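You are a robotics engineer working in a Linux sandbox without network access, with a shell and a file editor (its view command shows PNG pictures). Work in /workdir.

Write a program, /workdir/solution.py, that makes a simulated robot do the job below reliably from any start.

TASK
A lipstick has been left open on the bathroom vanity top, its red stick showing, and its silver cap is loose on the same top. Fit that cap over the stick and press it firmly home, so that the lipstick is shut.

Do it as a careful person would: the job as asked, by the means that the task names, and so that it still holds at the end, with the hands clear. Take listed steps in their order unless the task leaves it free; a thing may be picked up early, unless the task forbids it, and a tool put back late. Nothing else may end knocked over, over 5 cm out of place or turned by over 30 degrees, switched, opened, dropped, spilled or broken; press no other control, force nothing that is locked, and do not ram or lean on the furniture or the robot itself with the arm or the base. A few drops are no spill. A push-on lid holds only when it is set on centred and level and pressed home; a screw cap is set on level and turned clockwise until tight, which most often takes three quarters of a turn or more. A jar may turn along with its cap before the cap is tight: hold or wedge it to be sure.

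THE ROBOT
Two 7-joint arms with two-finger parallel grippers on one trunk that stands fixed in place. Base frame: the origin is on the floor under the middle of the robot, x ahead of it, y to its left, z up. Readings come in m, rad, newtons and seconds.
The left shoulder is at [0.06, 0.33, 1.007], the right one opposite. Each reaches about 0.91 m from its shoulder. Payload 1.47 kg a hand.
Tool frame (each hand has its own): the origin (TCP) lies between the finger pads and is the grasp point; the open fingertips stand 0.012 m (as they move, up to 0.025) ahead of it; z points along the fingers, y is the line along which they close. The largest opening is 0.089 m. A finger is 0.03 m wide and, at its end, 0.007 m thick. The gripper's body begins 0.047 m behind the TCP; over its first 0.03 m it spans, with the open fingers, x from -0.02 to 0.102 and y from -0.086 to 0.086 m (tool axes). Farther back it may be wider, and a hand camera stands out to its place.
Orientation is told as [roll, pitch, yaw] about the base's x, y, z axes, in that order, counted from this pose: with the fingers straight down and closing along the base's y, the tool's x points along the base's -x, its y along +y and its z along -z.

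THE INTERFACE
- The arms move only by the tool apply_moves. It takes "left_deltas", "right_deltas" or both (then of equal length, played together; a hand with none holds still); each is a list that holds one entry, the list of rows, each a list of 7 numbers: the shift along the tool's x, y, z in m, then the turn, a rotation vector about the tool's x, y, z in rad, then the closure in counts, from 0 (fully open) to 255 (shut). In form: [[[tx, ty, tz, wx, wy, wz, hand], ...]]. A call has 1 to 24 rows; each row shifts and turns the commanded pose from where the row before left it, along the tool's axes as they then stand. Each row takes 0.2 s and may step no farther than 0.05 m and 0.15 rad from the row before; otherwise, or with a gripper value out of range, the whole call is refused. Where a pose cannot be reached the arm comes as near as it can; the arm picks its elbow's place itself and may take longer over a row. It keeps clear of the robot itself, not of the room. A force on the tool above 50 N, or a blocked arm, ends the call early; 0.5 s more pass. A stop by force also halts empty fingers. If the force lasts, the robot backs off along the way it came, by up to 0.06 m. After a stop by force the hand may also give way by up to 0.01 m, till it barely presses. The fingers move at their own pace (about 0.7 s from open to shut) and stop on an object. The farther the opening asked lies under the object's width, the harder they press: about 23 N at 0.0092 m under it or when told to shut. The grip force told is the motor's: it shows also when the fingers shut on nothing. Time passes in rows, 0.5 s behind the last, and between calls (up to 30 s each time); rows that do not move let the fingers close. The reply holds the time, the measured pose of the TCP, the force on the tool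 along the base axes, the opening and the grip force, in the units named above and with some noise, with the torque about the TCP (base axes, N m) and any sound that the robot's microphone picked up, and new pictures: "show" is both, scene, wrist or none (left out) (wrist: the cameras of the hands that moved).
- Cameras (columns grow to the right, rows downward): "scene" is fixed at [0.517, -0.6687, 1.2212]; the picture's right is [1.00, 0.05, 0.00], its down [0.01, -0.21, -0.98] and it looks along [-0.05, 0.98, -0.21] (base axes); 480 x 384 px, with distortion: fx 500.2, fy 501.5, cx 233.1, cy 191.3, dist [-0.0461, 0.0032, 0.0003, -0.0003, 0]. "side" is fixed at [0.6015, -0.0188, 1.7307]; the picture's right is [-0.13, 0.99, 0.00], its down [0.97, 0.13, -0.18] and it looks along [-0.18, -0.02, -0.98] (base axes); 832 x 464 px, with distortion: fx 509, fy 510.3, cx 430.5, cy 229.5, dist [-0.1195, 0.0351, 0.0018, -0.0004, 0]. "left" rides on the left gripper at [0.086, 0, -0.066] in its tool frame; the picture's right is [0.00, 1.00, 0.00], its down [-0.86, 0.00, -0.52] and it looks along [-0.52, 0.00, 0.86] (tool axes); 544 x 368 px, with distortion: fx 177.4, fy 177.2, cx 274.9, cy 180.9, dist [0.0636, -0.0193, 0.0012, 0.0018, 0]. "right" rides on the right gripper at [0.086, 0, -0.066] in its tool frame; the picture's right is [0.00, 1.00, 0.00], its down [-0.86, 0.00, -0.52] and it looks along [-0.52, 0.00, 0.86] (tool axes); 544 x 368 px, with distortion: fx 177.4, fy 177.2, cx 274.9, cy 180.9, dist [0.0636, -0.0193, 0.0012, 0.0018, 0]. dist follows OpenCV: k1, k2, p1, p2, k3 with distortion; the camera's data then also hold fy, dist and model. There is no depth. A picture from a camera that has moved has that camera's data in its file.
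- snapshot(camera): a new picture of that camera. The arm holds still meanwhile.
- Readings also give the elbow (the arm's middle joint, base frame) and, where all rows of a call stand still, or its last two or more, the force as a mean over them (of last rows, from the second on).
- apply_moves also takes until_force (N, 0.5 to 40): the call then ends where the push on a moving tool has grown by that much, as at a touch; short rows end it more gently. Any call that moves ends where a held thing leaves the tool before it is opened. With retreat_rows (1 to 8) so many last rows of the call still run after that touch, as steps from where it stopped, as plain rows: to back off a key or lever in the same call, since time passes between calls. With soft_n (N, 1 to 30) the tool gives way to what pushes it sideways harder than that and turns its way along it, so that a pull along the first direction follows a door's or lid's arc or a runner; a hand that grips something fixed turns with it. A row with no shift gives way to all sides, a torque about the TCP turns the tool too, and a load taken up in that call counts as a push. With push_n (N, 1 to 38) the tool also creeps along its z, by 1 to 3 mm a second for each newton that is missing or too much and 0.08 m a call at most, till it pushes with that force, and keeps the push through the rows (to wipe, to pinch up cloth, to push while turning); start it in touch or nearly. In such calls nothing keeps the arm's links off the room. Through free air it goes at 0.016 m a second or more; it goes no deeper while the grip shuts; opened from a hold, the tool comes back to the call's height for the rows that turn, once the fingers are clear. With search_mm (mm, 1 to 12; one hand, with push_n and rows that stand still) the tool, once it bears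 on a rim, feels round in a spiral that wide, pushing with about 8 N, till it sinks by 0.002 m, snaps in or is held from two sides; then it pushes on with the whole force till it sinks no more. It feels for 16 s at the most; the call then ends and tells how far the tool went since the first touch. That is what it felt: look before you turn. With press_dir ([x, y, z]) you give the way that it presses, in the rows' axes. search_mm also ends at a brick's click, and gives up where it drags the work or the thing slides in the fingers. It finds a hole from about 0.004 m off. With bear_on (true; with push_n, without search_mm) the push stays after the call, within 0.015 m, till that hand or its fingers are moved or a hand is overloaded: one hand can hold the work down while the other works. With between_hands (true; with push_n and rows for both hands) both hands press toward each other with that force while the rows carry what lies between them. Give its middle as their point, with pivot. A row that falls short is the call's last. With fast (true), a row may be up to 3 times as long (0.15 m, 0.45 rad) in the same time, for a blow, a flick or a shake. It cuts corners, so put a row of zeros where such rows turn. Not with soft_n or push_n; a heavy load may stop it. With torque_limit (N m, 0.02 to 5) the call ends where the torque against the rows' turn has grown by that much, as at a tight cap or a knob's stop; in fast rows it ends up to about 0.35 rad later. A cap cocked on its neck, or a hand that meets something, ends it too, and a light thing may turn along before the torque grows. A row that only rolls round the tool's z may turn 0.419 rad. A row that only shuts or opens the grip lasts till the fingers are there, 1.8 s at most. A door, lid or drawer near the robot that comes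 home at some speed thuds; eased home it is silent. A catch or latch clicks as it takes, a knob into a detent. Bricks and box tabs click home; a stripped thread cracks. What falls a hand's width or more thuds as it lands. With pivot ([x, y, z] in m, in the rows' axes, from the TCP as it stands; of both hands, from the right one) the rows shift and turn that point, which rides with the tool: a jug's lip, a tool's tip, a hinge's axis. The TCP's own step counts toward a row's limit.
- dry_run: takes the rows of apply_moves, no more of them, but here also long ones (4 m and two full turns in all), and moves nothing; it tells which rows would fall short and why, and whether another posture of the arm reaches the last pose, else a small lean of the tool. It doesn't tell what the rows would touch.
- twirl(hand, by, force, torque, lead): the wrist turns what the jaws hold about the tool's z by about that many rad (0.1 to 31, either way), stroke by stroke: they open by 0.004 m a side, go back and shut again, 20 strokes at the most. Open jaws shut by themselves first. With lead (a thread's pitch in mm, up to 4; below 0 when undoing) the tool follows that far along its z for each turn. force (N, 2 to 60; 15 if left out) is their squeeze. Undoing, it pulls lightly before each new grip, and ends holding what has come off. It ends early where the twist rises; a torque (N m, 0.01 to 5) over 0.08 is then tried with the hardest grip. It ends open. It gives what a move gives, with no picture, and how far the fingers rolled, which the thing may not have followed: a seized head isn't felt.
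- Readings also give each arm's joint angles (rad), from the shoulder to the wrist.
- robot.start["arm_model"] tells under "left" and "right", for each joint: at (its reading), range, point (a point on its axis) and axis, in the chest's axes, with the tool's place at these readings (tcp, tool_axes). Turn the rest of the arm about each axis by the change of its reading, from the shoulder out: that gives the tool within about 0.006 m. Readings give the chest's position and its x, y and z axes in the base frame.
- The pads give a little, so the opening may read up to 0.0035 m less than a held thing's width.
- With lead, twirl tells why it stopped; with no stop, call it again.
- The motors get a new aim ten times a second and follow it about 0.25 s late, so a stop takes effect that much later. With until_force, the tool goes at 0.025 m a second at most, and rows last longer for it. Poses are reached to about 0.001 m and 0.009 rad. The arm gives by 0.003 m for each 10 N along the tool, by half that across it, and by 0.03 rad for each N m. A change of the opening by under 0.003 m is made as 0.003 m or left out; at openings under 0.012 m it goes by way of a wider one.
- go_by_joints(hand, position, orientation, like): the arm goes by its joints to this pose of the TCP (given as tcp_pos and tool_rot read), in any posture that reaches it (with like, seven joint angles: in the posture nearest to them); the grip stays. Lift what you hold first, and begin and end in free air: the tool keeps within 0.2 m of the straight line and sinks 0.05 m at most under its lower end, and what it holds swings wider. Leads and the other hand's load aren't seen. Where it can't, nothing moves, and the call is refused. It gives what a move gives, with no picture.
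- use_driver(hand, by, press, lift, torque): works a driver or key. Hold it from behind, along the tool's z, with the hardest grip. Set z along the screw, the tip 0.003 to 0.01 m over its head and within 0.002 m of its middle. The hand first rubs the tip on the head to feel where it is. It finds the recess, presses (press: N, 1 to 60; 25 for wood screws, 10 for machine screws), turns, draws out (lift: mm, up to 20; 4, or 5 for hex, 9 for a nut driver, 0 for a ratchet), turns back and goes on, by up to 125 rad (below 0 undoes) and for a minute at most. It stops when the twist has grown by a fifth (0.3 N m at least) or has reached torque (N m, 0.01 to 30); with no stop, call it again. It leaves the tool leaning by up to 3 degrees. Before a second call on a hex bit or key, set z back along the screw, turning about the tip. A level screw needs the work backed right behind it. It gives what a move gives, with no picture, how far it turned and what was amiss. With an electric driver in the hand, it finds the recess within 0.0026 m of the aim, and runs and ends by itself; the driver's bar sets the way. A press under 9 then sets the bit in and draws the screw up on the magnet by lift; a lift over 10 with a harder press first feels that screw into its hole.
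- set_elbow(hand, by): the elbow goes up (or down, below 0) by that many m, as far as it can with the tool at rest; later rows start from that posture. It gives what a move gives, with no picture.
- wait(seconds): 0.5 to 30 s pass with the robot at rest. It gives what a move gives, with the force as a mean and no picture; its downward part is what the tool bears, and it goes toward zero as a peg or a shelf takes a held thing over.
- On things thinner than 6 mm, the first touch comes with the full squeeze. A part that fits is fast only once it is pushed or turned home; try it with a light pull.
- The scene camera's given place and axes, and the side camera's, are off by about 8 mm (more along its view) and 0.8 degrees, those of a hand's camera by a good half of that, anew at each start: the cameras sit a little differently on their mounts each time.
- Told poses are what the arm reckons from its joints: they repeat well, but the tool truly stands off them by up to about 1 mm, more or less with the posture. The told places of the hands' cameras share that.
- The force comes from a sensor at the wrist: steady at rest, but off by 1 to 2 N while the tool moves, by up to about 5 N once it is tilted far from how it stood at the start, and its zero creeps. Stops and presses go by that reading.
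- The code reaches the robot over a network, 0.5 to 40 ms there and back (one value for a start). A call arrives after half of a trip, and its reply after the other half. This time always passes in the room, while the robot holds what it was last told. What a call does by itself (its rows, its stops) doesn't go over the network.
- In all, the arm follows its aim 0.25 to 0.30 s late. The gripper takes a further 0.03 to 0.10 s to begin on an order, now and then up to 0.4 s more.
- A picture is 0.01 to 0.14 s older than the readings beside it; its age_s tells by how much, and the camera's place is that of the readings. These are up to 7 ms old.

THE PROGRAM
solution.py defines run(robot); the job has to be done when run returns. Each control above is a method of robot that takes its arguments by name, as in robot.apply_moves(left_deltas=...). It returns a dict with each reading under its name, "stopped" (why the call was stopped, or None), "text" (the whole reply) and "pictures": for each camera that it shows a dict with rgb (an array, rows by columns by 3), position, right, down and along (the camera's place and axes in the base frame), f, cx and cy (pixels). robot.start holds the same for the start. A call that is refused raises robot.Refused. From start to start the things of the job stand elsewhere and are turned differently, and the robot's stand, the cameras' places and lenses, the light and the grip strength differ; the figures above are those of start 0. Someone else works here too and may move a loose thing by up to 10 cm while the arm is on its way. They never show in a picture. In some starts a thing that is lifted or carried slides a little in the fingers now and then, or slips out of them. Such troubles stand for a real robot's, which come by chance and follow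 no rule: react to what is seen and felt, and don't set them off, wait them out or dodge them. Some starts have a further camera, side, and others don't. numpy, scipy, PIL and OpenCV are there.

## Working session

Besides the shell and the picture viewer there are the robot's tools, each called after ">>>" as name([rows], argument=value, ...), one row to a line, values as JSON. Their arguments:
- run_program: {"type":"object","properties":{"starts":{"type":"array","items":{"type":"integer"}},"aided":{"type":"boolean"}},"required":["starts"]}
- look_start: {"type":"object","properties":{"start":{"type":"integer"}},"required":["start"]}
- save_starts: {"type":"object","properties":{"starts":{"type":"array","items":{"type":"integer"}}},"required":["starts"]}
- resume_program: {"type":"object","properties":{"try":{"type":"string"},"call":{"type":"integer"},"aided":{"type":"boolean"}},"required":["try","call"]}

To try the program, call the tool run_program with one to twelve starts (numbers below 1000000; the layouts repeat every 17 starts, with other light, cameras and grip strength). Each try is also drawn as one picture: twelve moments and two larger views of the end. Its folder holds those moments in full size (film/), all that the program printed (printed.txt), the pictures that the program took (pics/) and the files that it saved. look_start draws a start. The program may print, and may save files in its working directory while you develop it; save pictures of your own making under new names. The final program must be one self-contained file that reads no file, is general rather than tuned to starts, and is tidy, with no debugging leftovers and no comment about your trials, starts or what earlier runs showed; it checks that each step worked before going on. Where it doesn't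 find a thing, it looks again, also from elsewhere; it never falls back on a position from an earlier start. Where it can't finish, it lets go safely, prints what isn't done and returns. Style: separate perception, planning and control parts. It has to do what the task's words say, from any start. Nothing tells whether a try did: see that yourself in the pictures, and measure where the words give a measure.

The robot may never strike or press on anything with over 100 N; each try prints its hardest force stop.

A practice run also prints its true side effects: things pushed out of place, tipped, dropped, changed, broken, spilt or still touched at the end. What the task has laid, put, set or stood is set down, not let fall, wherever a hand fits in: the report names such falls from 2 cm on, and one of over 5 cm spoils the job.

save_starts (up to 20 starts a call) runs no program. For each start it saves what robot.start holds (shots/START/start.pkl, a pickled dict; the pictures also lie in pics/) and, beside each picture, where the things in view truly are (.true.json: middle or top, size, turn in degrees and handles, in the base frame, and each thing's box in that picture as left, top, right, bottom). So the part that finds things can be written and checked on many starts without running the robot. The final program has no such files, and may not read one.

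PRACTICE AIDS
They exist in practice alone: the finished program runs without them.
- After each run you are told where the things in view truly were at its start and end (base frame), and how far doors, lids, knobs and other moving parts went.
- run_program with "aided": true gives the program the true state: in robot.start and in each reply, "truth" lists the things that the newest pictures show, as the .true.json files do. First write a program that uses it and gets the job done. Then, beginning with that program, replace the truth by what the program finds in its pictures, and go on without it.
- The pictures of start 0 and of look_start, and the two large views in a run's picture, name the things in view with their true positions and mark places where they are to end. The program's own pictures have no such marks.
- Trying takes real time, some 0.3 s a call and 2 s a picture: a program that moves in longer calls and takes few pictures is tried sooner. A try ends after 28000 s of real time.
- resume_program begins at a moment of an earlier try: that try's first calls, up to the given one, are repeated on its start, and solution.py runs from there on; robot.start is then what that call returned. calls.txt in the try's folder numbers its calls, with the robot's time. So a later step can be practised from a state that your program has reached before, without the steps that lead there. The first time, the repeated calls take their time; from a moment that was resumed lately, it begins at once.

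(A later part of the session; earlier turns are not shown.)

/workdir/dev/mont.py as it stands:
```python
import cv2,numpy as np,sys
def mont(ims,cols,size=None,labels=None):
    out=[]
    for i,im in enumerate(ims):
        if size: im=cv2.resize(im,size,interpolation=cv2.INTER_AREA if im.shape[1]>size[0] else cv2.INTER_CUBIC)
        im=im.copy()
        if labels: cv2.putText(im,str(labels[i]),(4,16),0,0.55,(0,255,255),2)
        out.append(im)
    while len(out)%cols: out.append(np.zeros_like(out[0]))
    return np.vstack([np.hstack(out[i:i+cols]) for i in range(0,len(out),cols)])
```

View /workdir/view/m_scene.png

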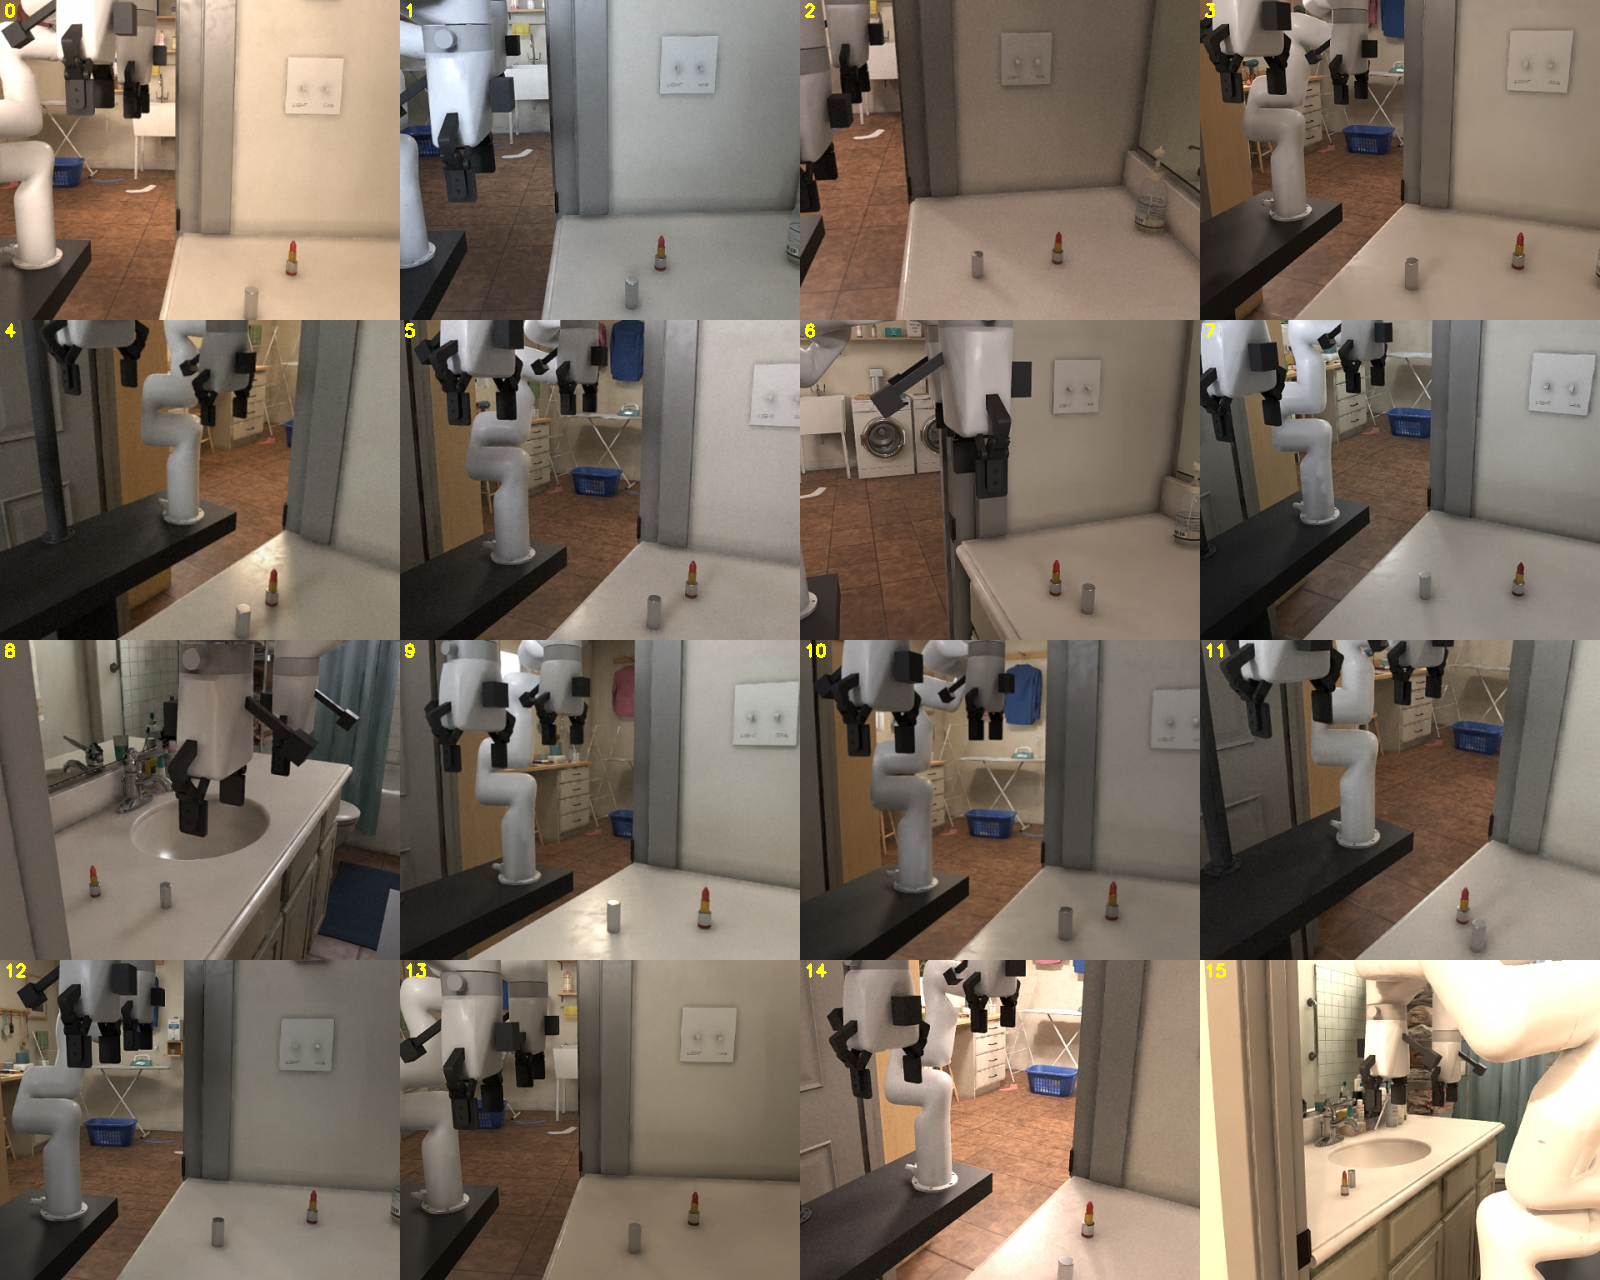

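View /workdir/view/m_right.png

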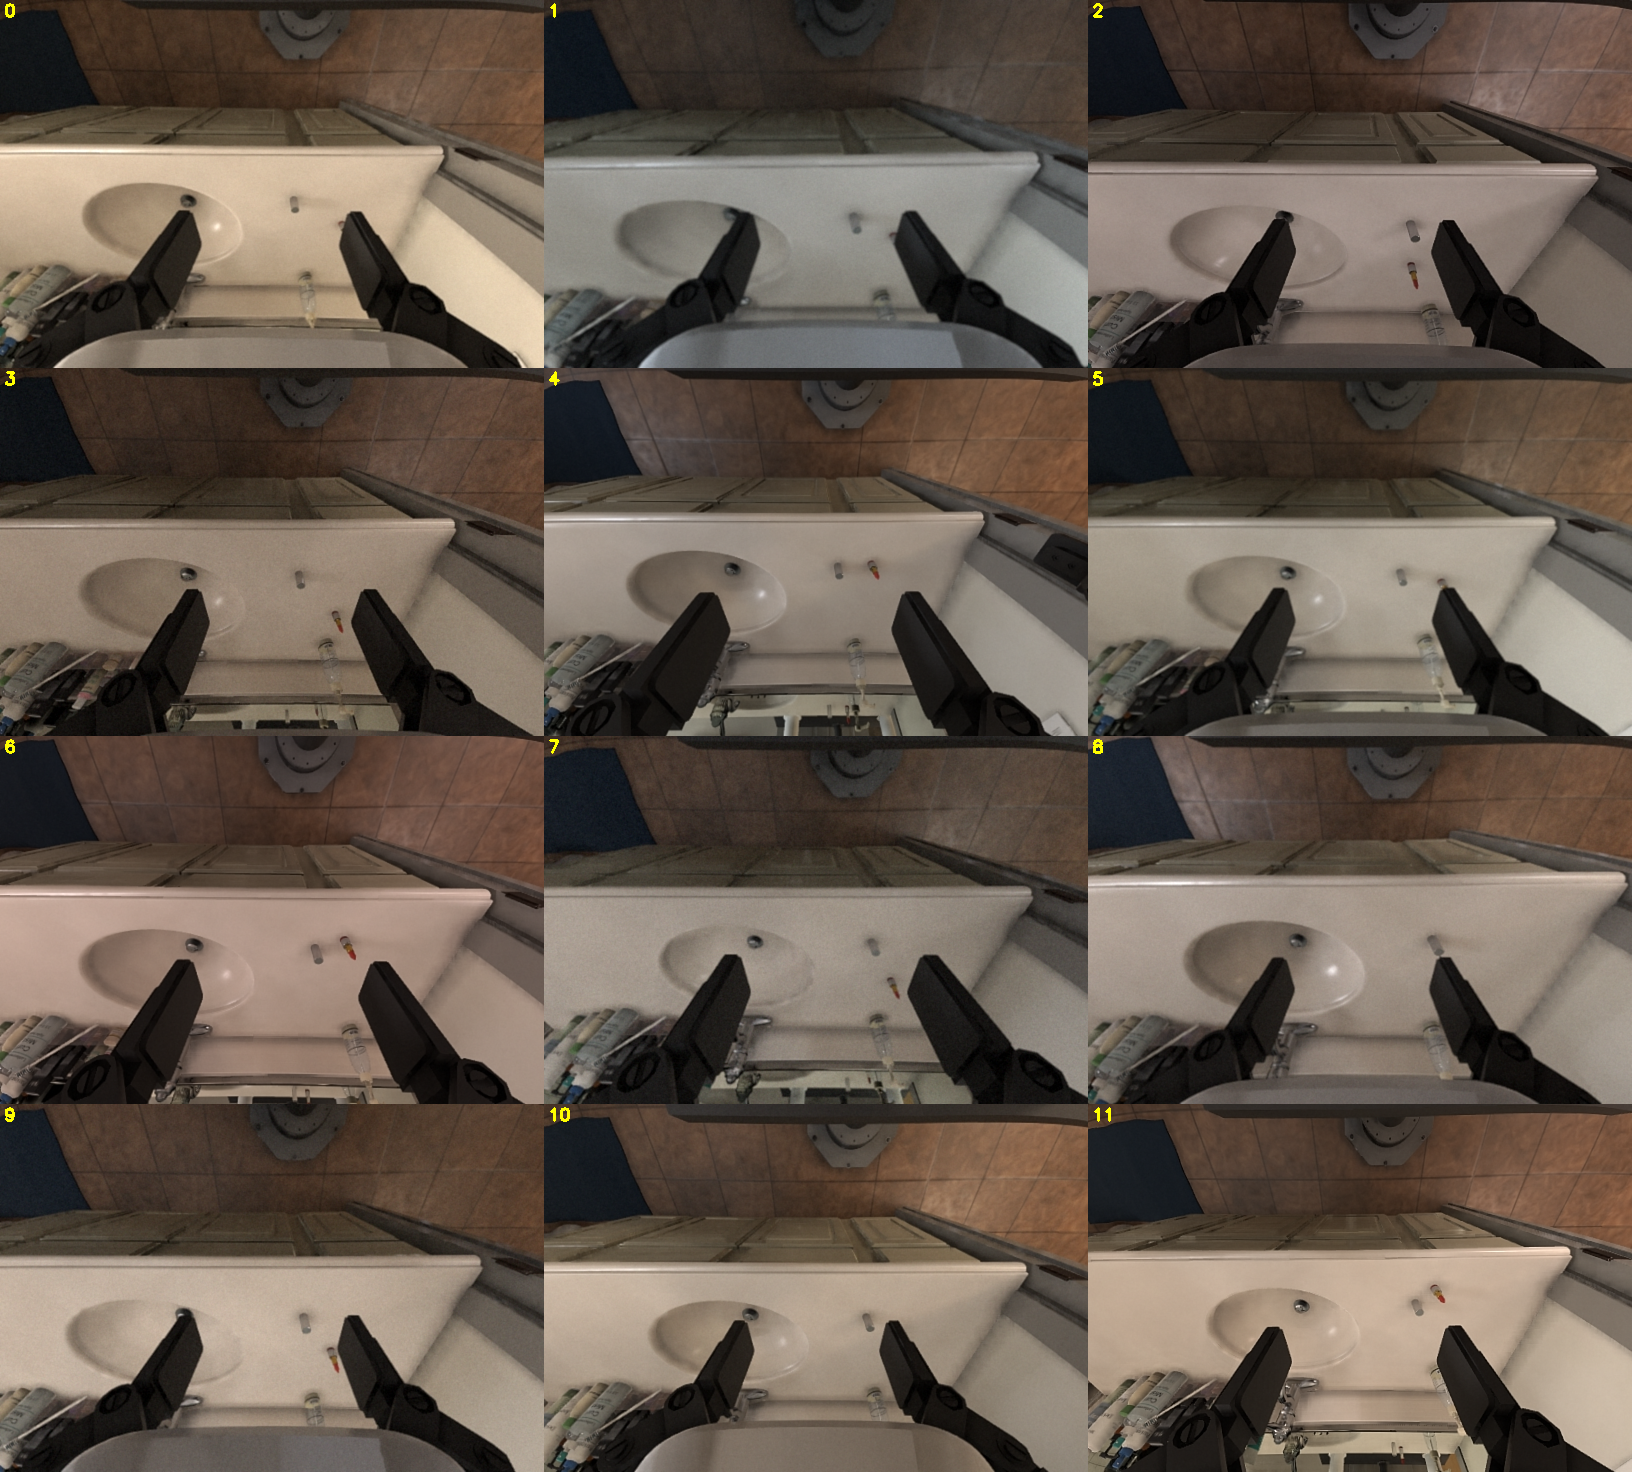

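```bash
cd /workdir; cat > dev/geo.py <<'E'
import numpy as np
from scipy.spatial.transform import Rotation as Rot
R0=np.diag([-1.,1,-1])
def toolR(rpy): return Rot.from_euler('xyz',rpy).as_matrix()@R0
E
cd dev; python3 -c "
import pickle,json,numpy as np,cv2
from geo import *
from mont import *
np.set_printoptions(precision=4,suppress=True,linewidth=200)
crops=[]
for i in range(17):
    s=pickle.load(open(f'../shots/{i}/start.pkl','rb'))
    for h in ['left','right']:
        p=s['pictures'][h]; R=toolR(s[h+'_tool_rot'])
        print(i,h,R.T@(p['position']-s[h+'_tcp_pos']),R.T@p['along'],R.T@p['right'],p['f'],p['fy'],p['cx'],p['cy'],p['dist'],p['model'])
    d=json.load(open(f'../shots/{i}/pics/000_scene.true.json'))
    im=cv2.imread(f'../shots/{i}/pics/000_scene.png')
    im=cv2.copyMakeBorder(im,50,50,50,50,0)
    for t in d['things']:
        if t['name'].startswith('lipstick'):
            l,tp,r,b=t['box']; cx=(l+r)//2+50; cy=(tp+b)//2+50
            crops.append(cv2.resize(im[cy-32:cy+32,cx-16:cx+16],None,fx=5,fy=5,interpolation=cv2.INTER_CUBIC))
cv2.imwrite('../view/crops.png',mont(crops[:30],10))
"
```

```text
0 left [ 0.0858 -0.0008 -0.0666] [-0.5172  0.0006  0.8559] [ 0.0003  1.     -0.0004] 177.4 177.2 274.9 180.9 [ 0.0636 -0.0193  0.0012  0.0018  0.    ] radial
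0 right [ 0.0863 -0.0005 -0.0657] [-0.5183 -0.0003  0.8552] [0.0001 1.     0.0003] 177.4 177.2 274.9 180.9 [ 0.0636 -0.0193  0.0012  0.0018  0.    ] radial
1 left [ 0.0871 -0.0005 -0.0669] [-0.5167 -0.0013  0.8562] [0.0011 1.     0.0021] 177.4 177.2 274.9 180.9 [ 0.0636 -0.0193  0.0012  0.0018  0.    ] radial
1 right [ 0.0871 -0.0004 -0.0657] [-0.5167 -0.0011  0.8562] [0.0004 1.     0.0014] 177.4 177.2 274.9 180.9 [ 0.0636 -0.0193  0.0012  0.0018  0.    ] radial
2 left [ 0.0874 -0.0001 -0.0665] [-0.5177 -0.0012  0.8556] [0.0002 1.     0.0016] 177.4 177.2 274.9 180.9 [ 0.0636 -0.0193  0.0012  0.0018  0.    ] radial
2 right [ 0.0872  0.0002 -0.0654] [-0.5162 -0.0008  0.8565] [0.0001 1.     0.0011] 177.4 177.2 274.9 180.9 [ 0.0636 -0.0193  0.0012  0.0018  0.    ] radial
3 left [ 0.0859 -0.001  -0.0668] [-0.5155  0.0003  0.8569] [ 0.0002  1.     -0.0002] 177.4 177.2 274.9 180.9 [ 0.0636 -0.0193  0.0012  0.0018  0.    ] radial
3 right [ 0.0862 -0.0006 -0.0654] [-0.5147  0.0002  0.8573] [0.0009 1.     0.0003] 177.4 177.2 274.9 180.9 [ 0.0636 -0.0193  0.0012  0.0018  0.    ] radial
4 left [ 0.087  -0.0007 -0.0667] [-0.5174 -0.0008  0.8557] [0.0008 1.     0.0015] 177.4 177.2 274.9 180.9 [ 0.0636 -0.0193  0.0012  0.0018  0.    ] radial
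4 right [ 0.087  -0.0004 -0.0656] [-0.5171  0.0007  0.8559] [0.0024 1.     0.0006] 177.4 177.2 274.9 180.9 [ 0.0636 -0.0193  0.0012  0.0018  0.    ] radial
5 left [ 0.0859 -0.0003 -0.0666] [-0.5171  0.0001  0.8559] [-0.0012  1.     -0.0009] 177.4 177.2 274.9 180.9 [ 0.0636 -0.0193  0.0012  0.0018  0.    ] radial
5 right [ 0.086  -0.0006 -0.0654] [-0.5171  0.      0.856 ] [-0.0015  1.     -0.0009] 177.4 177.2 274.9 180.9 [ 0.0636 -0.0193  0.0012  0.0018  0.    ] radial
6 left [ 0.0864 -0.001  -0.0666] [-0.5176 -0.0002  0.8556] [-0.0005  1.     -0.0001] 177.4 177.2 274.9 180.9 [ 0.0636 -0.0193  0.0012  0.0018  0.    ] radial
6 right [ 0.0868 -0.0009 -0.0654] [-0.5176  0.0007  0.8556] [ 0.0005  1.     -0.0004] 177.4 177.2 274.9 180.9 [ 0.0636 -0.0193  0.0012  0.0018  0.    ] radial
7 left [ 0.086  -0.0002 -0.067 ] [-0.5166  0.0002  0.8562] [-0.0005  1.     -0.0006] 177.4 177.2 274.9 180.9 [ 0.0636 -0.0193  0.0012  0.0018  0.    ] radial
7 right [ 0.0858 -0.0001 -0.0657] [-0.5173  0.0003  0.8558] [-0.0002  1.     -0.0006] 177.4 177.2 274.9 180.9 [ 0.0636 -0.0193  0.0012  0.0018  0.    ] radial
8 left [ 0.0863  0.001  -0.0669] [-0.5174 -0.0015  0.8557] [0.0005 1.     0.002 ] 177.4 177.2 274.9 180.9 [ 0.0636 -0.0193  0.0012  0.0018  0.    ] radial
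8 right [ 0.0861  0.0003 -0.0656] [-0.5166 -0.0005  0.8562] [0.0008 1.     0.0011] 177.4 177.2 274.9 180.9 [ 0.0636 -0.0193  0.0012  0.0018  0.    ] radial
9 left [ 0.0857  0.0007 -0.0667] [-0.5191 -0.0001  0.8547] [-0.0001  1.      0.0001] 177.4 177.2 274.9 180.9 [ 0.0636 -0.0193  0.0012  0.0018  0.    ] radial
9 right [ 0.0857  0.0005 -0.0653] [-0.5186 -0.0004  0.855 ] [-0.0014  1.     -0.0004] 177.4 177.2 274.9 180.9 [ 0.0636 -0.0193  0.0012  0.0018  0.    ] radial
10 left [ 0.0862 -0.0004 -0.0665] [-0.5163 -0.0017  0.8564] [-0.0002  1.      0.0018] 177.4 177.2 274.9 180.9 [ 0.0636 -0.0193  0.0012  0.0018  0.    ] radial
10 right [ 0.0853 -0.0006 -0.0637] [-0.5173 -0.0008  0.8558] [0.0002 1.     0.001 ] 177.4 177.2 274.9 180.9 [ 0.0636 -0.0193  0.0012  0.0018  0.    ] radial
11 left [ 0.0862 -0.0009 -0.0667] [-0.5176 -0.0008  0.8556] [-0.001   1.      0.0003] 177.4 177.2 274.9 180.9 [ 0.0636 -0.0193  0.0012  0.0018  0.    ] radial
11 right [ 0.0865 -0.0009 -0.0657] [-0.517   0.0005  0.856 ] [ 0.0001  1.     -0.0006] 177.4 177.2 274.9 180.9 [ 0.0636 -0.0193  0.0012  0.0018  0.    ] radial
12 left [ 0.0866 -0.001  -0.0667] [-0.5173 -0.0015  0.8558] [-0.0021  1.      0.0004] 177.4 177.2 274.9 180.9 [ 0.0636 -0.0193  0.0012  0.0018  0.    ] radial
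12 right [ 0.0866 -0.0007 -0.0656] [-0.5174 -0.0014  0.8558] [-0.0029  1.     -0.0001] 177.4 177.2 274.9 180.9 [ 0.0636 -0.0193  0.0012  0.0018  0.    ] radial
13 left [ 0.0864  0.0009 -0.0666] [-0.5168  0.0016  0.8561] [ 0.0015  1.     -0.0011] 177.4 177.2 274.9 180.9 [ 0.0636 -0.0193  0.0012  0.0018  0.    ] radial
13 right [ 0.0861  0.0009 -0.0654] [-0.5176  0.0015  0.8557] [ 0.0004  1.     -0.0015] 177.4 177.2 274.9 180.9 [ 0.0636 -0.0193  0.0012  0.0018  0.    ] radial
14 left [ 0.0863 -0.001  -0.0668] [-0.5166  0.0007  0.8562] [-0.0005  1.     -0.0011] 177.4 177.2 274.9 180.9 [ 0.0636 -0.0193  0.0012  0.0018  0.    ] radial
14 right [ 0.0869 -0.0008 -0.0652] [-0.5171  0.0001  0.8559] [-0.0011  1.     -0.0008] 177.4 177.2 274.9 180.9 [ 0.0636 -0.0193  0.0012  0.0018  0.    ] radial
15 left [ 0.0868 -0.0011 -0.0664] [-0.5163 -0.0019  0.8563] [-0.0013  1.      0.0016] 177.4 177.2 274.9 180.9 [ 0.0636 -0.0193  0.0012  0.0018  0.    ] radial
15 right [ 0.0867 -0.0004 -0.0653] [-0.5164 -0.0021  0.8564] [-0.0018  1.      0.0014] 177.4 177.2 274.9 180.9 [ 0.0636 -0.0193  0.0012  0.0018  0.    ] radial
16 left [ 0.0855 -0.0004 -0.067 ] [-0.5166 -0.0003  0.8562] [0.0002 1.     0.0005] 177.4 177.2 274.9 180.9 [ 0.0636 -0.0193  0.0012  0.0018  0.    ] radial
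16 right [ 0.0858 -0.0007 -0.0655] [-0.5177 -0.0005  0.8556] [0.0006 1.     0.0009] 177.4 177.2 274.9 180.9 [ 0.0636 -0.0193  0.0012  0.0018  0.    ] radial
```

View /workdir/view/crops.png

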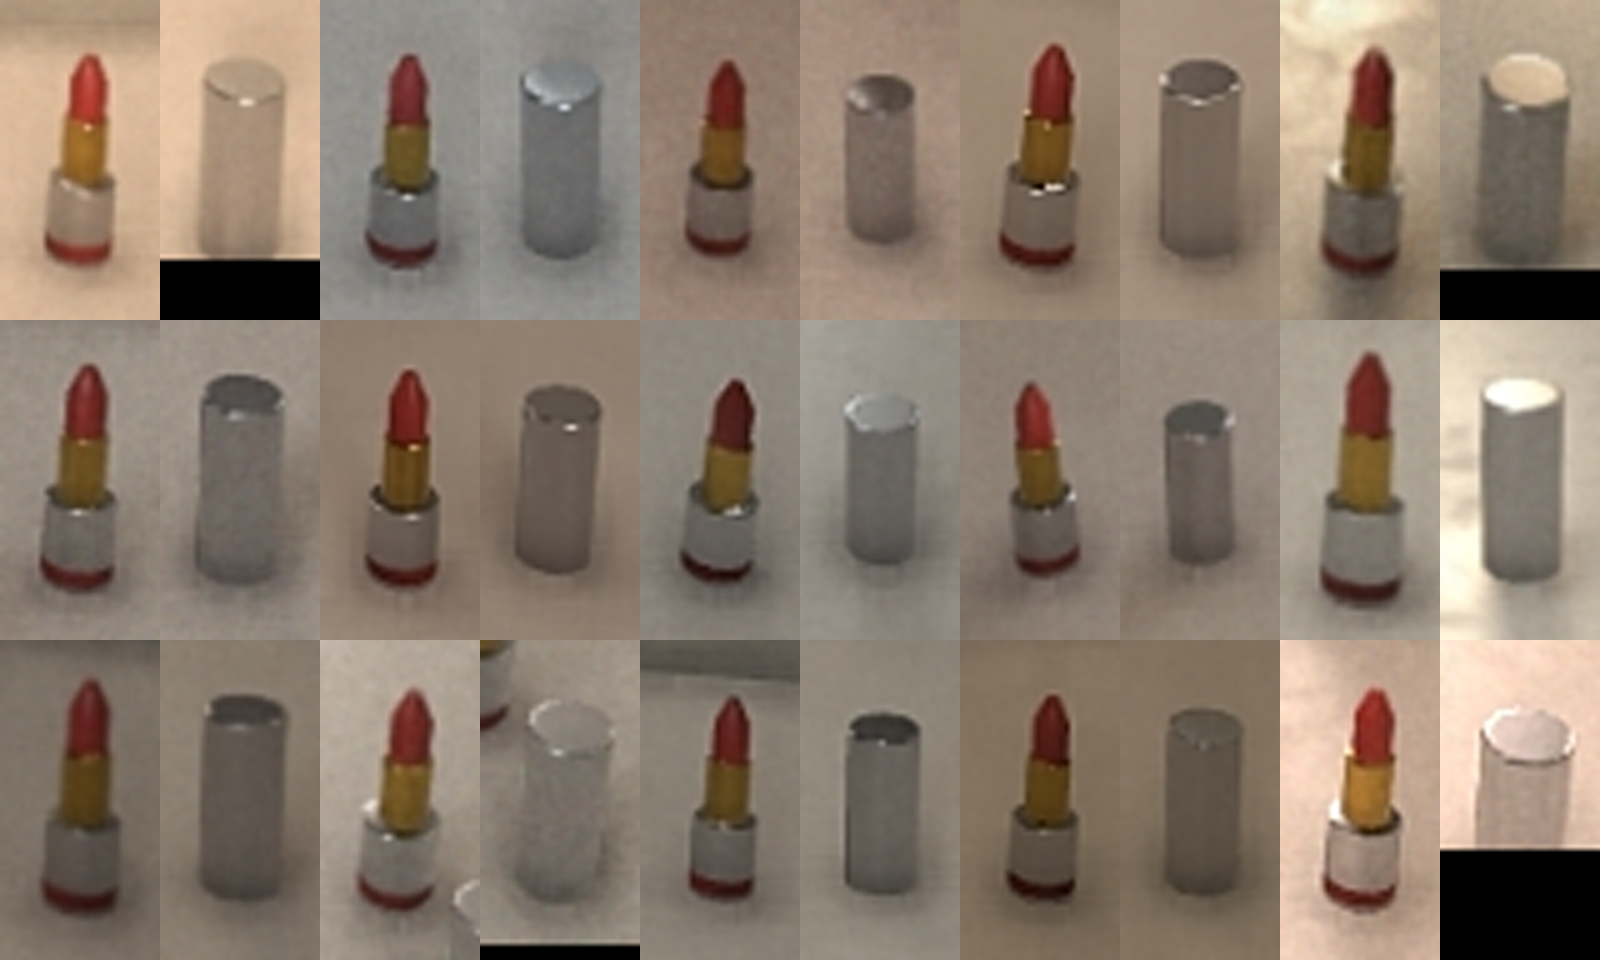

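```bash
cd /workdir; cat > dev/exp_base.py <<'E'
import numpy as np, pickle
from scipy.spatial.transform import Rotation as Rot
np.set_printoptions(precision=4,suppress=True,linewidth=200)
R0=np.diag([-1.,1,-1])
def toolR(rpy): return Rot.from_euler('xyz',rpy).as_matrix()@R0
LOG=[]
class Arm:
    def __init__(s,robot,hand='right'):
        s.r=robot; s.h=hand; s.last=robot.start; s.grip=0; s.truth={}
        s.take(robot.start)
    def take(s,rep):
        if s.h+'_tcp_pos' in rep: s.last=rep
        tr=rep.get('truth')
        if tr:
            for t in (tr['things'] if isinstance(tr,dict) else tr): s.truth[t['name']]=t
        return rep
    @property
    def p(s): return np.array(s.last[s.h+'_tcp_pos'])
    @property
    def R(s): return toolR(s.last[s.h+'_tool_rot'])
    def show(s,tag):
        l=s.last;h=s.h
        print(tag,'t',l['t'],'p',s.p,'rot',l[h+'_tool_rot'],'F',l[h+'_contact_force'],'T',l[h+'_torque'],'op',l[h+'_opening'],'gf',l[h+'_gripper_force'],'stop',l['stopped'], {k:v for k,v in l.items() if 'sound' in k or 'heard' in k})
    def rows(s,p,R,step=0.04,turn=0.13,n=None):
        p0,Ra=s.p,s.R
        w=Rot.from_matrix(Ra.T@R).as_rotvec()
        n=n or max(1,int(np.ceil(max(np.linalg.norm(p-p0)/step,np.linalg.norm(w)/turn))))
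        out=[];Rk=Ra
        for k in range(n):
            out.append([*(Rk.T@(p-p0)/n),*(w/n),s.grip]); Rk=Rk@Rot.from_rotvec(w/n).as_matrix()
        return [[float(x) for x in r] for r in out]
    def play(s,rows,**kw):
        for i in range(0,len(rows),24):
            rep=s.take(s.r.apply_moves(**{s.h+'_deltas':[rows[i:i+24]]},**kw))
        return rep
    def goto(s,p,R=None,step=0.04,n=None,**kw):
        return s.play(s.rows(np.array(p,float),s.R if R is None else R,step,n=n),**kw)
    def setgrip(s,g,**kw):
        s.grip=g; return s.play([[0,0,0,0,0,0,g]],**kw)
    def snap(s,tag,cam=None):
        rep=s.take(s.r.snapshot(camera=cam or s.h))
        c=cam or s.h
        LOG.append(dict(tag=tag,cam=c,pic=rep['pictures'][c],p=s.p,R=s.R,op=s.last[s.h+'_opening'],truth=dict(s.truth)))
        return rep
    def tr(s):
        for n in ('lipstick','lipstick cap'): print('    ',{k:v for k,v in s.truth[n].items() if k!='box'})
def dump(): pickle.dump(LOG,open('log.pkl','wb'))
E
cat dev/exp_base.py - > solution.py <<'E'
def run(robot):
    a=Arm(robot); a.tr()
    cap=np.array(a.truth['lipstick cap']['centre']); lip=np.array(a.truth['lipstick']['centre'])
    Z=0.86
    try:
        a.goto([cap[0],cap[1],Z+0.15],R0); a.show('above'); print(a.last['text'])
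        rep=a.snap('above'); print(rep.keys()); print(rep['text'])
        a.play([[0,0,0,0,0,0,0]]*2); a.show('still')
        a.play([[0,0,0,0,0,0,0]]*2); a.show('still')
        for g in (60,120,180,255,100):
            a.setgrip(g); a.show(f'g{g}'); a.snap(f'g{g}')
        a.goto([cap[0],cap[1],Z+0.08],R0); a.show('low'); a.snap('low')
        a.goto([cap[0],cap[1],Z+0.047],R0); a.show('at'); 
        a.goto([cap[0],cap[1],Z+0.047],R0); a.show('at'); a.snap('at'); a.snap('at','scene')
        a.setgrip(255); a.show('grip'); a.snap('grip'); a.snap('grip','scene'); a.tr()
        a.goto([cap[0],cap[1],Z+0.047+0.085],R0); a.show('lift'); a.snap('lift'); a.tr()
        a.goto([lip[0],lip[1],Z+0.047+0.085],R0); a.show('over'); a.snap('over'); a.tr()
        a.goto([lip[0],lip[1],Z+0.047+0.07],R0); a.show('over'); a.snap('over2'); a.snap('over2','scene'); a.tr()
        for h in (0.06,0.05,0.04,0.03,0.025,0.02,0.015):
            r=a.goto([lip[0],lip[1],Z+0.047+h],R0,until_force=3); a.show(f'down{h}'); a.snap(f'down{h}'); a.tr()
            if r['stopped']: break
        print(a.last['text']); a.snap('touch','scene')
        for f in (10,20,30):
            a.play([[0,0,0,0,0,0,a.grip]]*10,push_n=f); a.show(f'push{f}'); print(a.last['text']); a.snap(f'push{f}'); a.tr()
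        a.snap('pushed','scene')
        a.setgrip(100); a.show('open'); a.snap('open')
        a.goto(a.p+[0,0,0.06]); a.snap('up'); a.snap('up','scene'); a.tr()
    finally: dump()
E
```

```text
(no output)
```

>>> run_program(starts=[0], aided=true)

```text
start 0: the program ran to its end; ended at 33 s after 57 calls; force stops 1, the hardest at 53 N; side effects: lipstick red/cap tipped; picture: runs/002_start0/film.png
truly, at the start (base frame, m): lipstick middle [0.668, 0.058, 0.893], turned -74.0 degrees; vanity light switch middle [0.706, 0.233, 1.196], turned to -0.0 degrees (shut 0.0, open 44.0); lipstick cap middle [0.58, -0.09, 0.883], turned -90.0 degrees; exhaust fan switch middle [0.754, 0.233, 1.196], turned to -0.0 degrees (shut 0.0, open 44.0)
truly, at the end (base frame, m): lipstick middle [0.678, 0.07, 0.893], turned -73.0 degrees; lipstick cap middle [0.68, 0.021, 0.871], turned 98.0 degrees; left vanity drawer middle [0.626, 0.096, 0.706], slid to 0.0 (shut 0.0, open 0.328); hand soap bottle middle [0.932, -0.03, 0.934], turned 145.0 degrees; vanity light switch middle [0.706, 0.233, 1.196], turned to -0.0 degrees (shut 0.0, open 44.0); exhaust fan switch middle [0.754, 0.233, 1.196], turned to -0.0 degrees (shut 0.0, open 44.0); left tip-out tray middle [0.473, -0.273, 0.717], turned to -0.0 degrees (shut 0.0, open 40.0)
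truly, parts that move: vanity light switch turns from 0 (shut) to 44 (open) degrees: -0 at the start, -0 to -0 on the way, -0 at the end; exhaust fan switch turns from 0 (shut) to 44 (open) degrees: -0 at the start, -0 to -0 on the way, -0 at the end; left vanity drawer slides from 0 (shut) to 328 (open) mm: 0 at the start, 0 to 0 on the way, 0 at the end; left tip-out tray turns from 0 (shut) to 40 (open) degrees: -0 at the start, -0 to -0 on the way, -0 at the end; basin stopper slides from 0 (shut) to 15 (open) mm: 0 at the start, 0 to 0 on the way, 0 at the end
ight_gripper_force: 23.2
right_joint angles: [0.539, 1.358, -0.283, -0.026, 0.284, 1.77, -2.597]
right_elbow: [0.3221, -0.1899, 1.02]
right joints allow a turn about the tool's z of: [5.585, -0.349]
chest position: [-0.0005, -0.0, 1.007]
chest axes: [[1.0, 0.0, 0.0005], [0.0, 1.0, 0.0002], [-0.0005, -0.0002, 1.0]]
     {'name': 'lipstick', 'centre': [0.67, 0.06, 0.893], 'size': [0.021, 0.021, 0.066], 'yaw': -72.0, 'tilt': 3, 'foot_top_z': [0.86, 0.927]}
     {'name': 'lipstick cap', 'centre': [0.654, 0.037, 0.906], 'size': [0.021, 0.021, 0.047], 'yaw': -90.0, 'tilt': 2, 'foot_top_z': [0.882, 0.93]}
push30 t 31.4 p [0.6541 0.0374 0.9294] rot [0.03, -0.049, 0.002] F [-3.8, -7.3, 30.0] T [0.3, -0.37, -0.08] op 0.0206 gf 22.3 stop None {}
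t: 31.4
left_tcp_pos: [0.3701, 0.1266, 1.1558]
left_tool_rot: [-0.002, -0.002, -0.004]
left_contact_force: [0.0, 0.2, 0.0]
left_mean force: [-0.05, 0.14, 0.06]
left_torque: [-0.04, -0.01, -0.01]
left_opening: 0.0889
left_gripper_force: 0.0
left_joint angles: [0.929, -0.333, -0.271, 1.82, -0.087, 1.641, -2.478]
left_elbow: [0.0429, 0.3772, 1.3002]
right_tcp_pos: [0.6541, 0.0374, 0.9294]
right_tool_rot: [0.03, -0.049, 0.002]
right_contact_force: [-3.8, -7.3, 30.0]
right_mean force: [-3.64, -6.99, 28.22]
right_torque: [0.3, -0.37, -0.08]
right_opening: 0.0206
right_gripper_force: 22.3
right_joint angles: [0.532, 1.382, -0.281, -0.07, 0.286, 1.772, -2.592]
right_elbow: [0.3241, -0.1921, 1.012]
right joints allow a turn about the tool's z of: [5.585, -0.349]
chest position: [-0.0008, -0.0003, 1.0071]
chest axes: [[1.0, 0.0, 0.0008], [0.0, 1.0, 0.0003], [-0.0008, -0.0003, 1.0]]
     {'name': 'lipstick', 'centre': [0.67, 0.06, 0.893], 'size': [0.021, 0.021, 0.066], 'yaw': -71.0, 'tilt': 4, 'foot_top_z': [0.86, 0.927]}
     {'name': 'lipstick cap', 'centre': [0.655, 0.038, 0.906], 'size': [0.021, 0.021, 0.047], 'yaw': -90.0, 'tilt': 3, 'foot_top_z': [0.881, 0.93]}
open t 32.2 p [0.652  0.0383 0.9083] rot [0.012, -0.014, 0.0] F [-0.4, -0.3, 0.2] T [0.06, -0.05, 0.0] op 0.0423 gf 0.0 stop stopped in row 1 (right hand): the force on the tool passed its limit at 53 N (the readings are from after the stop); the commanded pose is now the measured one {}
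     {'name': 'lipstick', 'centre': [0.678, 0.07, 0.893], 'size': [0.021, 0.021, 0.066], 'yaw': -73.0, 'tilt': 0, 'foot_top_z': [0.86, 0.926]}
     {'name': 'lipstick cap', 'centre': [0.68, 0.021, 0.871], 'size': [0.021, 0.021, 0.047], 'yaw': 98.0, 'tilt': 90, 'foot_top_z': [0.856, 0.885]}
```

```bash
cd /workdir; ls runs/002_start0 runs/002_start0/*/ | head -80 | tr '\n' ' '; echo; grep -v -E "^(left_|chest|right_|t:)" runs/002_start0/printed.txt | cut -c1-330 | grep -v "^     {" 
```

```text
runs/002_start0: calls.txt film film.png log.pkl pics printed.txt solution.py  runs/002_start0/film/: 00_0s.png 01_6s.png 02_11s.png 03_13s.png 04_15s.png 05_18s.png 06_24s.png 07_24s.png 08_29s.png 09_31s.png 10_33s.png 11_33s.png  runs/002_start0/pics/: 000_left.json 000_left.png 000_right.json 000_right.png 000_scene.json 000_scene.png 000_side.json 000_side.png 002_right.json 002_right.png 007_right.json 007_right.png 009_right.json 009_right.png 011_right.json 011_right.png 013_right.json 013_right.png 016_right.json 016_right.png 018_right.json 018_right.png 021_right.json 021_right.png 022_scene.json 022_scene.png 024_right.json 024_right.png 025_scene.json 025_scene.png 027_right.json 027_right.png 029_right.json 029_right.png 031_right.json 031_right.png 032_scene.json 032_scene.png 034_right.json 034_right.png 036_right.json 036_right.png 038_right.json 038_right.png 040_right.json 040_right.png 042_right.json 042_right.png 044_right.json 044_right.png 047_right.json 047_right.png 048_scene.json 048_scene.png 050_right.json 050_right.png 
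above t 2.9 p [ 0.5795 -0.0893  1.0113] rot [0.0, 0.0, 0.0] F [0.0, 0.2, 0.1] T [-0.03, -0.01, 0.0] op 0.0889 gf 0.2 stop None {}
right joints allow a turn about the tool's z of: [6.283, -0.175]
dict_keys(['stopped', 'text', 'taken', 'truth', 'pictures'])
taken
still t 4.6 p [ 0.5794 -0.0894  1.0103] rot [0.0, 0.0, 0.0] F [-0.3, 0.2, 0.0] T [-0.03, -0.04, 0.0] op 0.0889 gf 0.0 stop None {}
still t 5.6 p [ 0.5794 -0.0894  1.0103] rot [0.0, 0.0, 0.0] F [-0.3, 0.5, 0.1] T [-0.08, -0.05, 0.0] op 0.0889 gf 0.0 stop None {}
g60 t 6.5 p [ 0.5805 -0.0891  1.0103] rot [0.0, 0.0, 0.0] F [-0.5, 0.3, -0.3] T [-0.03, -0.08, 0.0] op 0.0679 gf 0.1 stop None {}
g120 t 7.7 p [ 0.5801 -0.0892  1.0102] rot [0.0, 0.0, 0.0] F [-0.1, 0.3, 0.0] T [-0.04, -0.01, -0.01] op 0.0469 gf 0.0 stop None {}
g180 t 8.6 p [ 0.5801 -0.0892  1.0102] rot [0.0, 0.0, 0.0] F [-0.3, 0.4, 0.1] T [-0.06, -0.04, 0.0] op 0.0259 gf 0.1 stop None {}
g255 t 9.5 p [ 0.5801 -0.0892  1.0102] rot [0.0, 0.0, 0.0] F [-0.1, 0.3, 0.0] T [-0.04, -0.01, 0.0] op 0.0 gf 18.7 stop None {}
g100 t 10.9 p [ 0.5801 -0.0892  1.0102] rot [0.0, 0.0, 0.0] F [-0.1, 0.3, 0.1] T [-0.05, -0.02, 0.0] op 0.0542 gf 0.0 stop None {}
low t 11.8 p [ 0.5807 -0.0907  0.9407] rot [0.0, -0.002, 0.0] F [0.4, -0.6, 0.5] T [0.08, 0.06, 0.0] op 0.0542 gf 0.1 stop None {}
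at t 12.7 p [ 0.579  -0.0896  0.9062] rot [0.0, 0.0, 0.0] F [-0.4, 0.2, 0.2] T [-0.03, -0.04, 0.0] op 0.0539 gf 0.1 stop None {}
at t 13.4 p [ 0.5801 -0.0904  0.9073] rot [0.0, 0.0, 0.0] F [0.5, 0.0, 0.3] T [0.0, 0.08, 0.0] op 0.0542 gf 0.0 stop None {}
grip t 14.6 p [ 0.5801 -0.0903  0.9072] rot [0.0, 0.0, 0.0] F [0.4, 0.2, 0.3] T [-0.03, 0.07, 0.0] op 0.0206 gf 23.5 stop None {}
lift t 15.8 p [ 0.5799 -0.0899  0.9914] rot [0.0, 0.001, 0.0] F [-0.3, 0.0, -0.7] T [0.0, -0.03, 0.0] op 0.0206 gf 23.5 stop None {}
over t 17.2 p [0.645  0.0201 0.9917] rot [0.002, 0.0, 0.0] F [0.0, 0.2, 0.0] T [-0.03, 0.01, 0.0] op 0.0206 gf 23.2 stop None {}
over t 18.0 p [0.645  0.0211 0.9917] rot [0.0, -0.002, 0.0] F [0.1, 0.1, 0.1] T [0.01, 0.03, 0.0] op 0.0206 gf 23.2 stop None {}
down0.06 t 18.8 p [0.645  0.0215 0.99  ] rot [0.0, 0.0, -0.002] F [0.2, 0.3, -0.3] T [-0.04, 0.03, 0.0] op 0.0206 gf 22.7 stop None {}
down0.05 t 19.6 p [0.6471 0.0264 0.9836] rot [0.004, -0.005, 0.003] F [-0.4, -0.3, 0.1] T [0.04, -0.05, 0.01] op 0.0206 gf 22.9 stop None {}
down0.04 t 20.4 p [0.647  0.0275 0.9818] rot [0.004, -0.005, 0.005] F [-0.2, 0.0, -0.2] T [0.0, -0.03, 0.0] op 0.0206 gf 22.6 stop None {}
down0.03 t 21.3 p [0.6486 0.0303 0.9745] rot [0.005, -0.005, 0.003] F [0.2, 0.4, -0.3] T [-0.05, 0.03, 0.0] op 0.0206 gf 22.6 stop None {}
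down0.025 t 22.1 p [0.6494 0.0325 0.9715] rot [0.005, -0.009, 0.004] F [-0.3, -0.2, 0.3] T [0.03, -0.05, 0.0] op 0.0206 gf 22.8 stop None {}
down0.02 t 22.8 p [0.6502 0.035  0.9671] rot [0.007, -0.009, 0.004] F [-0.1, 0.2, 0.2] T [-0.03, -0.01, 0.0] op 0.0206 gf 22.9 stop None {}
down0.015 t 23.7 p [0.6518 0.0365 0.9582] rot [0.005, -0.007, 0.003] F [0.1, 0.2, 0.0] T [-0.03, 0.02, -0.01] op 0.0206 gf 22.7 stop None {}
right hand out of reach, approached as far as the arm can: row 1 (row 1: the arm is stretched; short by 0.019 m and 0.0 rad)
right joints allow a turn about the tool's z of: [5.76, -0.349]
push10 t 26.3 p [0.6529 0.0373 0.93  ] rot [0.012, -0.019, 0.002] F [-0.9, -2.5, 9.1] T [0.06, -0.12, -0.03] op 0.0206 gf 23.0 stop None {}
right joints allow a turn about the tool's z of: [5.585, -0.349]
push20 t 28.8 p [0.6533 0.0372 0.9296] rot [0.021, -0.035, 0.002] F [-2.5, -5.4, 19.8] T [0.23, -0.22, -0.04] op 0.0206 gf 23.2 stop None {}
right joints allow a turn about the tool's z of: [5.585, -0.349]
push30 t 31.4 p [0.6541 0.0374 0.9294] rot [0.03, -0.049, 0.002] F [-3.8, -7.3, 30.0] T [0.3, -0.37, -0.08] op 0.0206 gf 22.3 stop None {}
right joints allow a turn about the tool's z of: [5.585, -0.349]
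open t 32.2 p [0.652  0.0383 0.9083] rot [0.012, -0.014, 0.0] F [-0.4, -0.3, 0.2] T [0.06, -0.05, 0.0] op 0.0423 gf 0.0 stop stopped in row 1 (right hand): the force on the tool passed its limit at 53 N (the readings are from after the stop); the commanded pose is now the measured one {}
```

View /workdir/runs/002_start0/film.png

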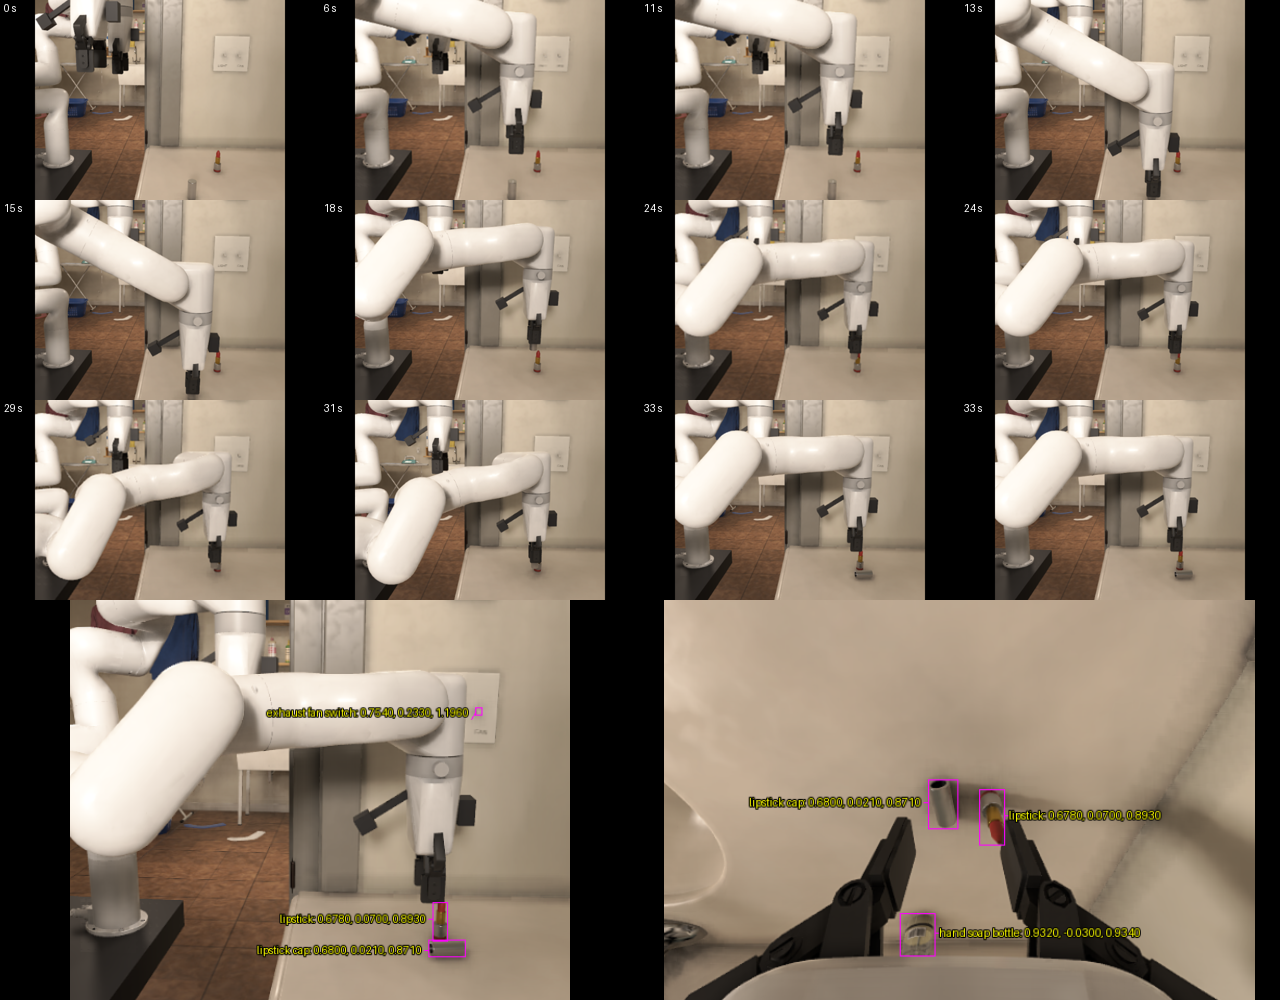

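```bash
cd /workdir/dev; python3 -c "
import pickle,cv2,numpy as np
from mont import *
L=pickle.load(open('../runs/002_start0/log.pkl','rb'))
sel=[l for l in L if l['cam']=='right' and l['tag'] in ('low','at','grip','lift','over','down0.015','open','up')]
ims=[cv2.resize(l['pic']['rgb'][110:290,205:365,::-1],None,fx=2.5,fy=2.5,interpolation=cv2.INTER_CUBIC) for l in sel]
cv2.imwrite('../view/a.png',mont(ims,4,None,[l['tag'] for l in sel]))
"; sed -n 1,30p ../runs/002_start0/printed.txt | cut -c1-200 | tail -8
```

```text
chest axes: [[1.0, 0.0, -0.0001], [0.0, 1.0, 0.0], [0.0001, 0.0, 1.0]]
dict_keys(['stopped', 'text', 'taken', 'truth', 'pictures'])
taken
still t 4.6 p [ 0.5794 -0.0894  1.0103] rot [0.0, 0.0, 0.0] F [-0.3, 0.2, 0.0] T [-0.03, -0.04, 0.0] op 0.0889 gf 0.0 stop None {}
still t 5.6 p [ 0.5794 -0.0894  1.0103] rot [0.0, 0.0, 0.0] F [-0.3, 0.5, 0.1] T [-0.08, -0.05, 0.0] op 0.0889 gf 0.0 stop None {}
g60 t 6.5 p [ 0.5805 -0.0891  1.0103] rot [0.0, 0.0, 0.0] F [-0.5, 0.3, -0.3] T [-0.03, -0.08, 0.0] op 0.0679 gf 0.1 stop None {}
g120 t 7.7 p [ 0.5801 -0.0892  1.0102] rot [0.0, 0.0, 0.0] F [-0.1, 0.3, 0.0] T [-0.04, -0.01, -0.01] op 0.0469 gf 0.0 stop None {}
g180 t 8.6 p [ 0.5801 -0.0892  1.0102] rot [0.0, 0.0, 0.0] F [-0.3, 0.4, 0.1] T [-0.06, -0.04, 0.0] op 0.0259 gf 0.1 stop None {}
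```

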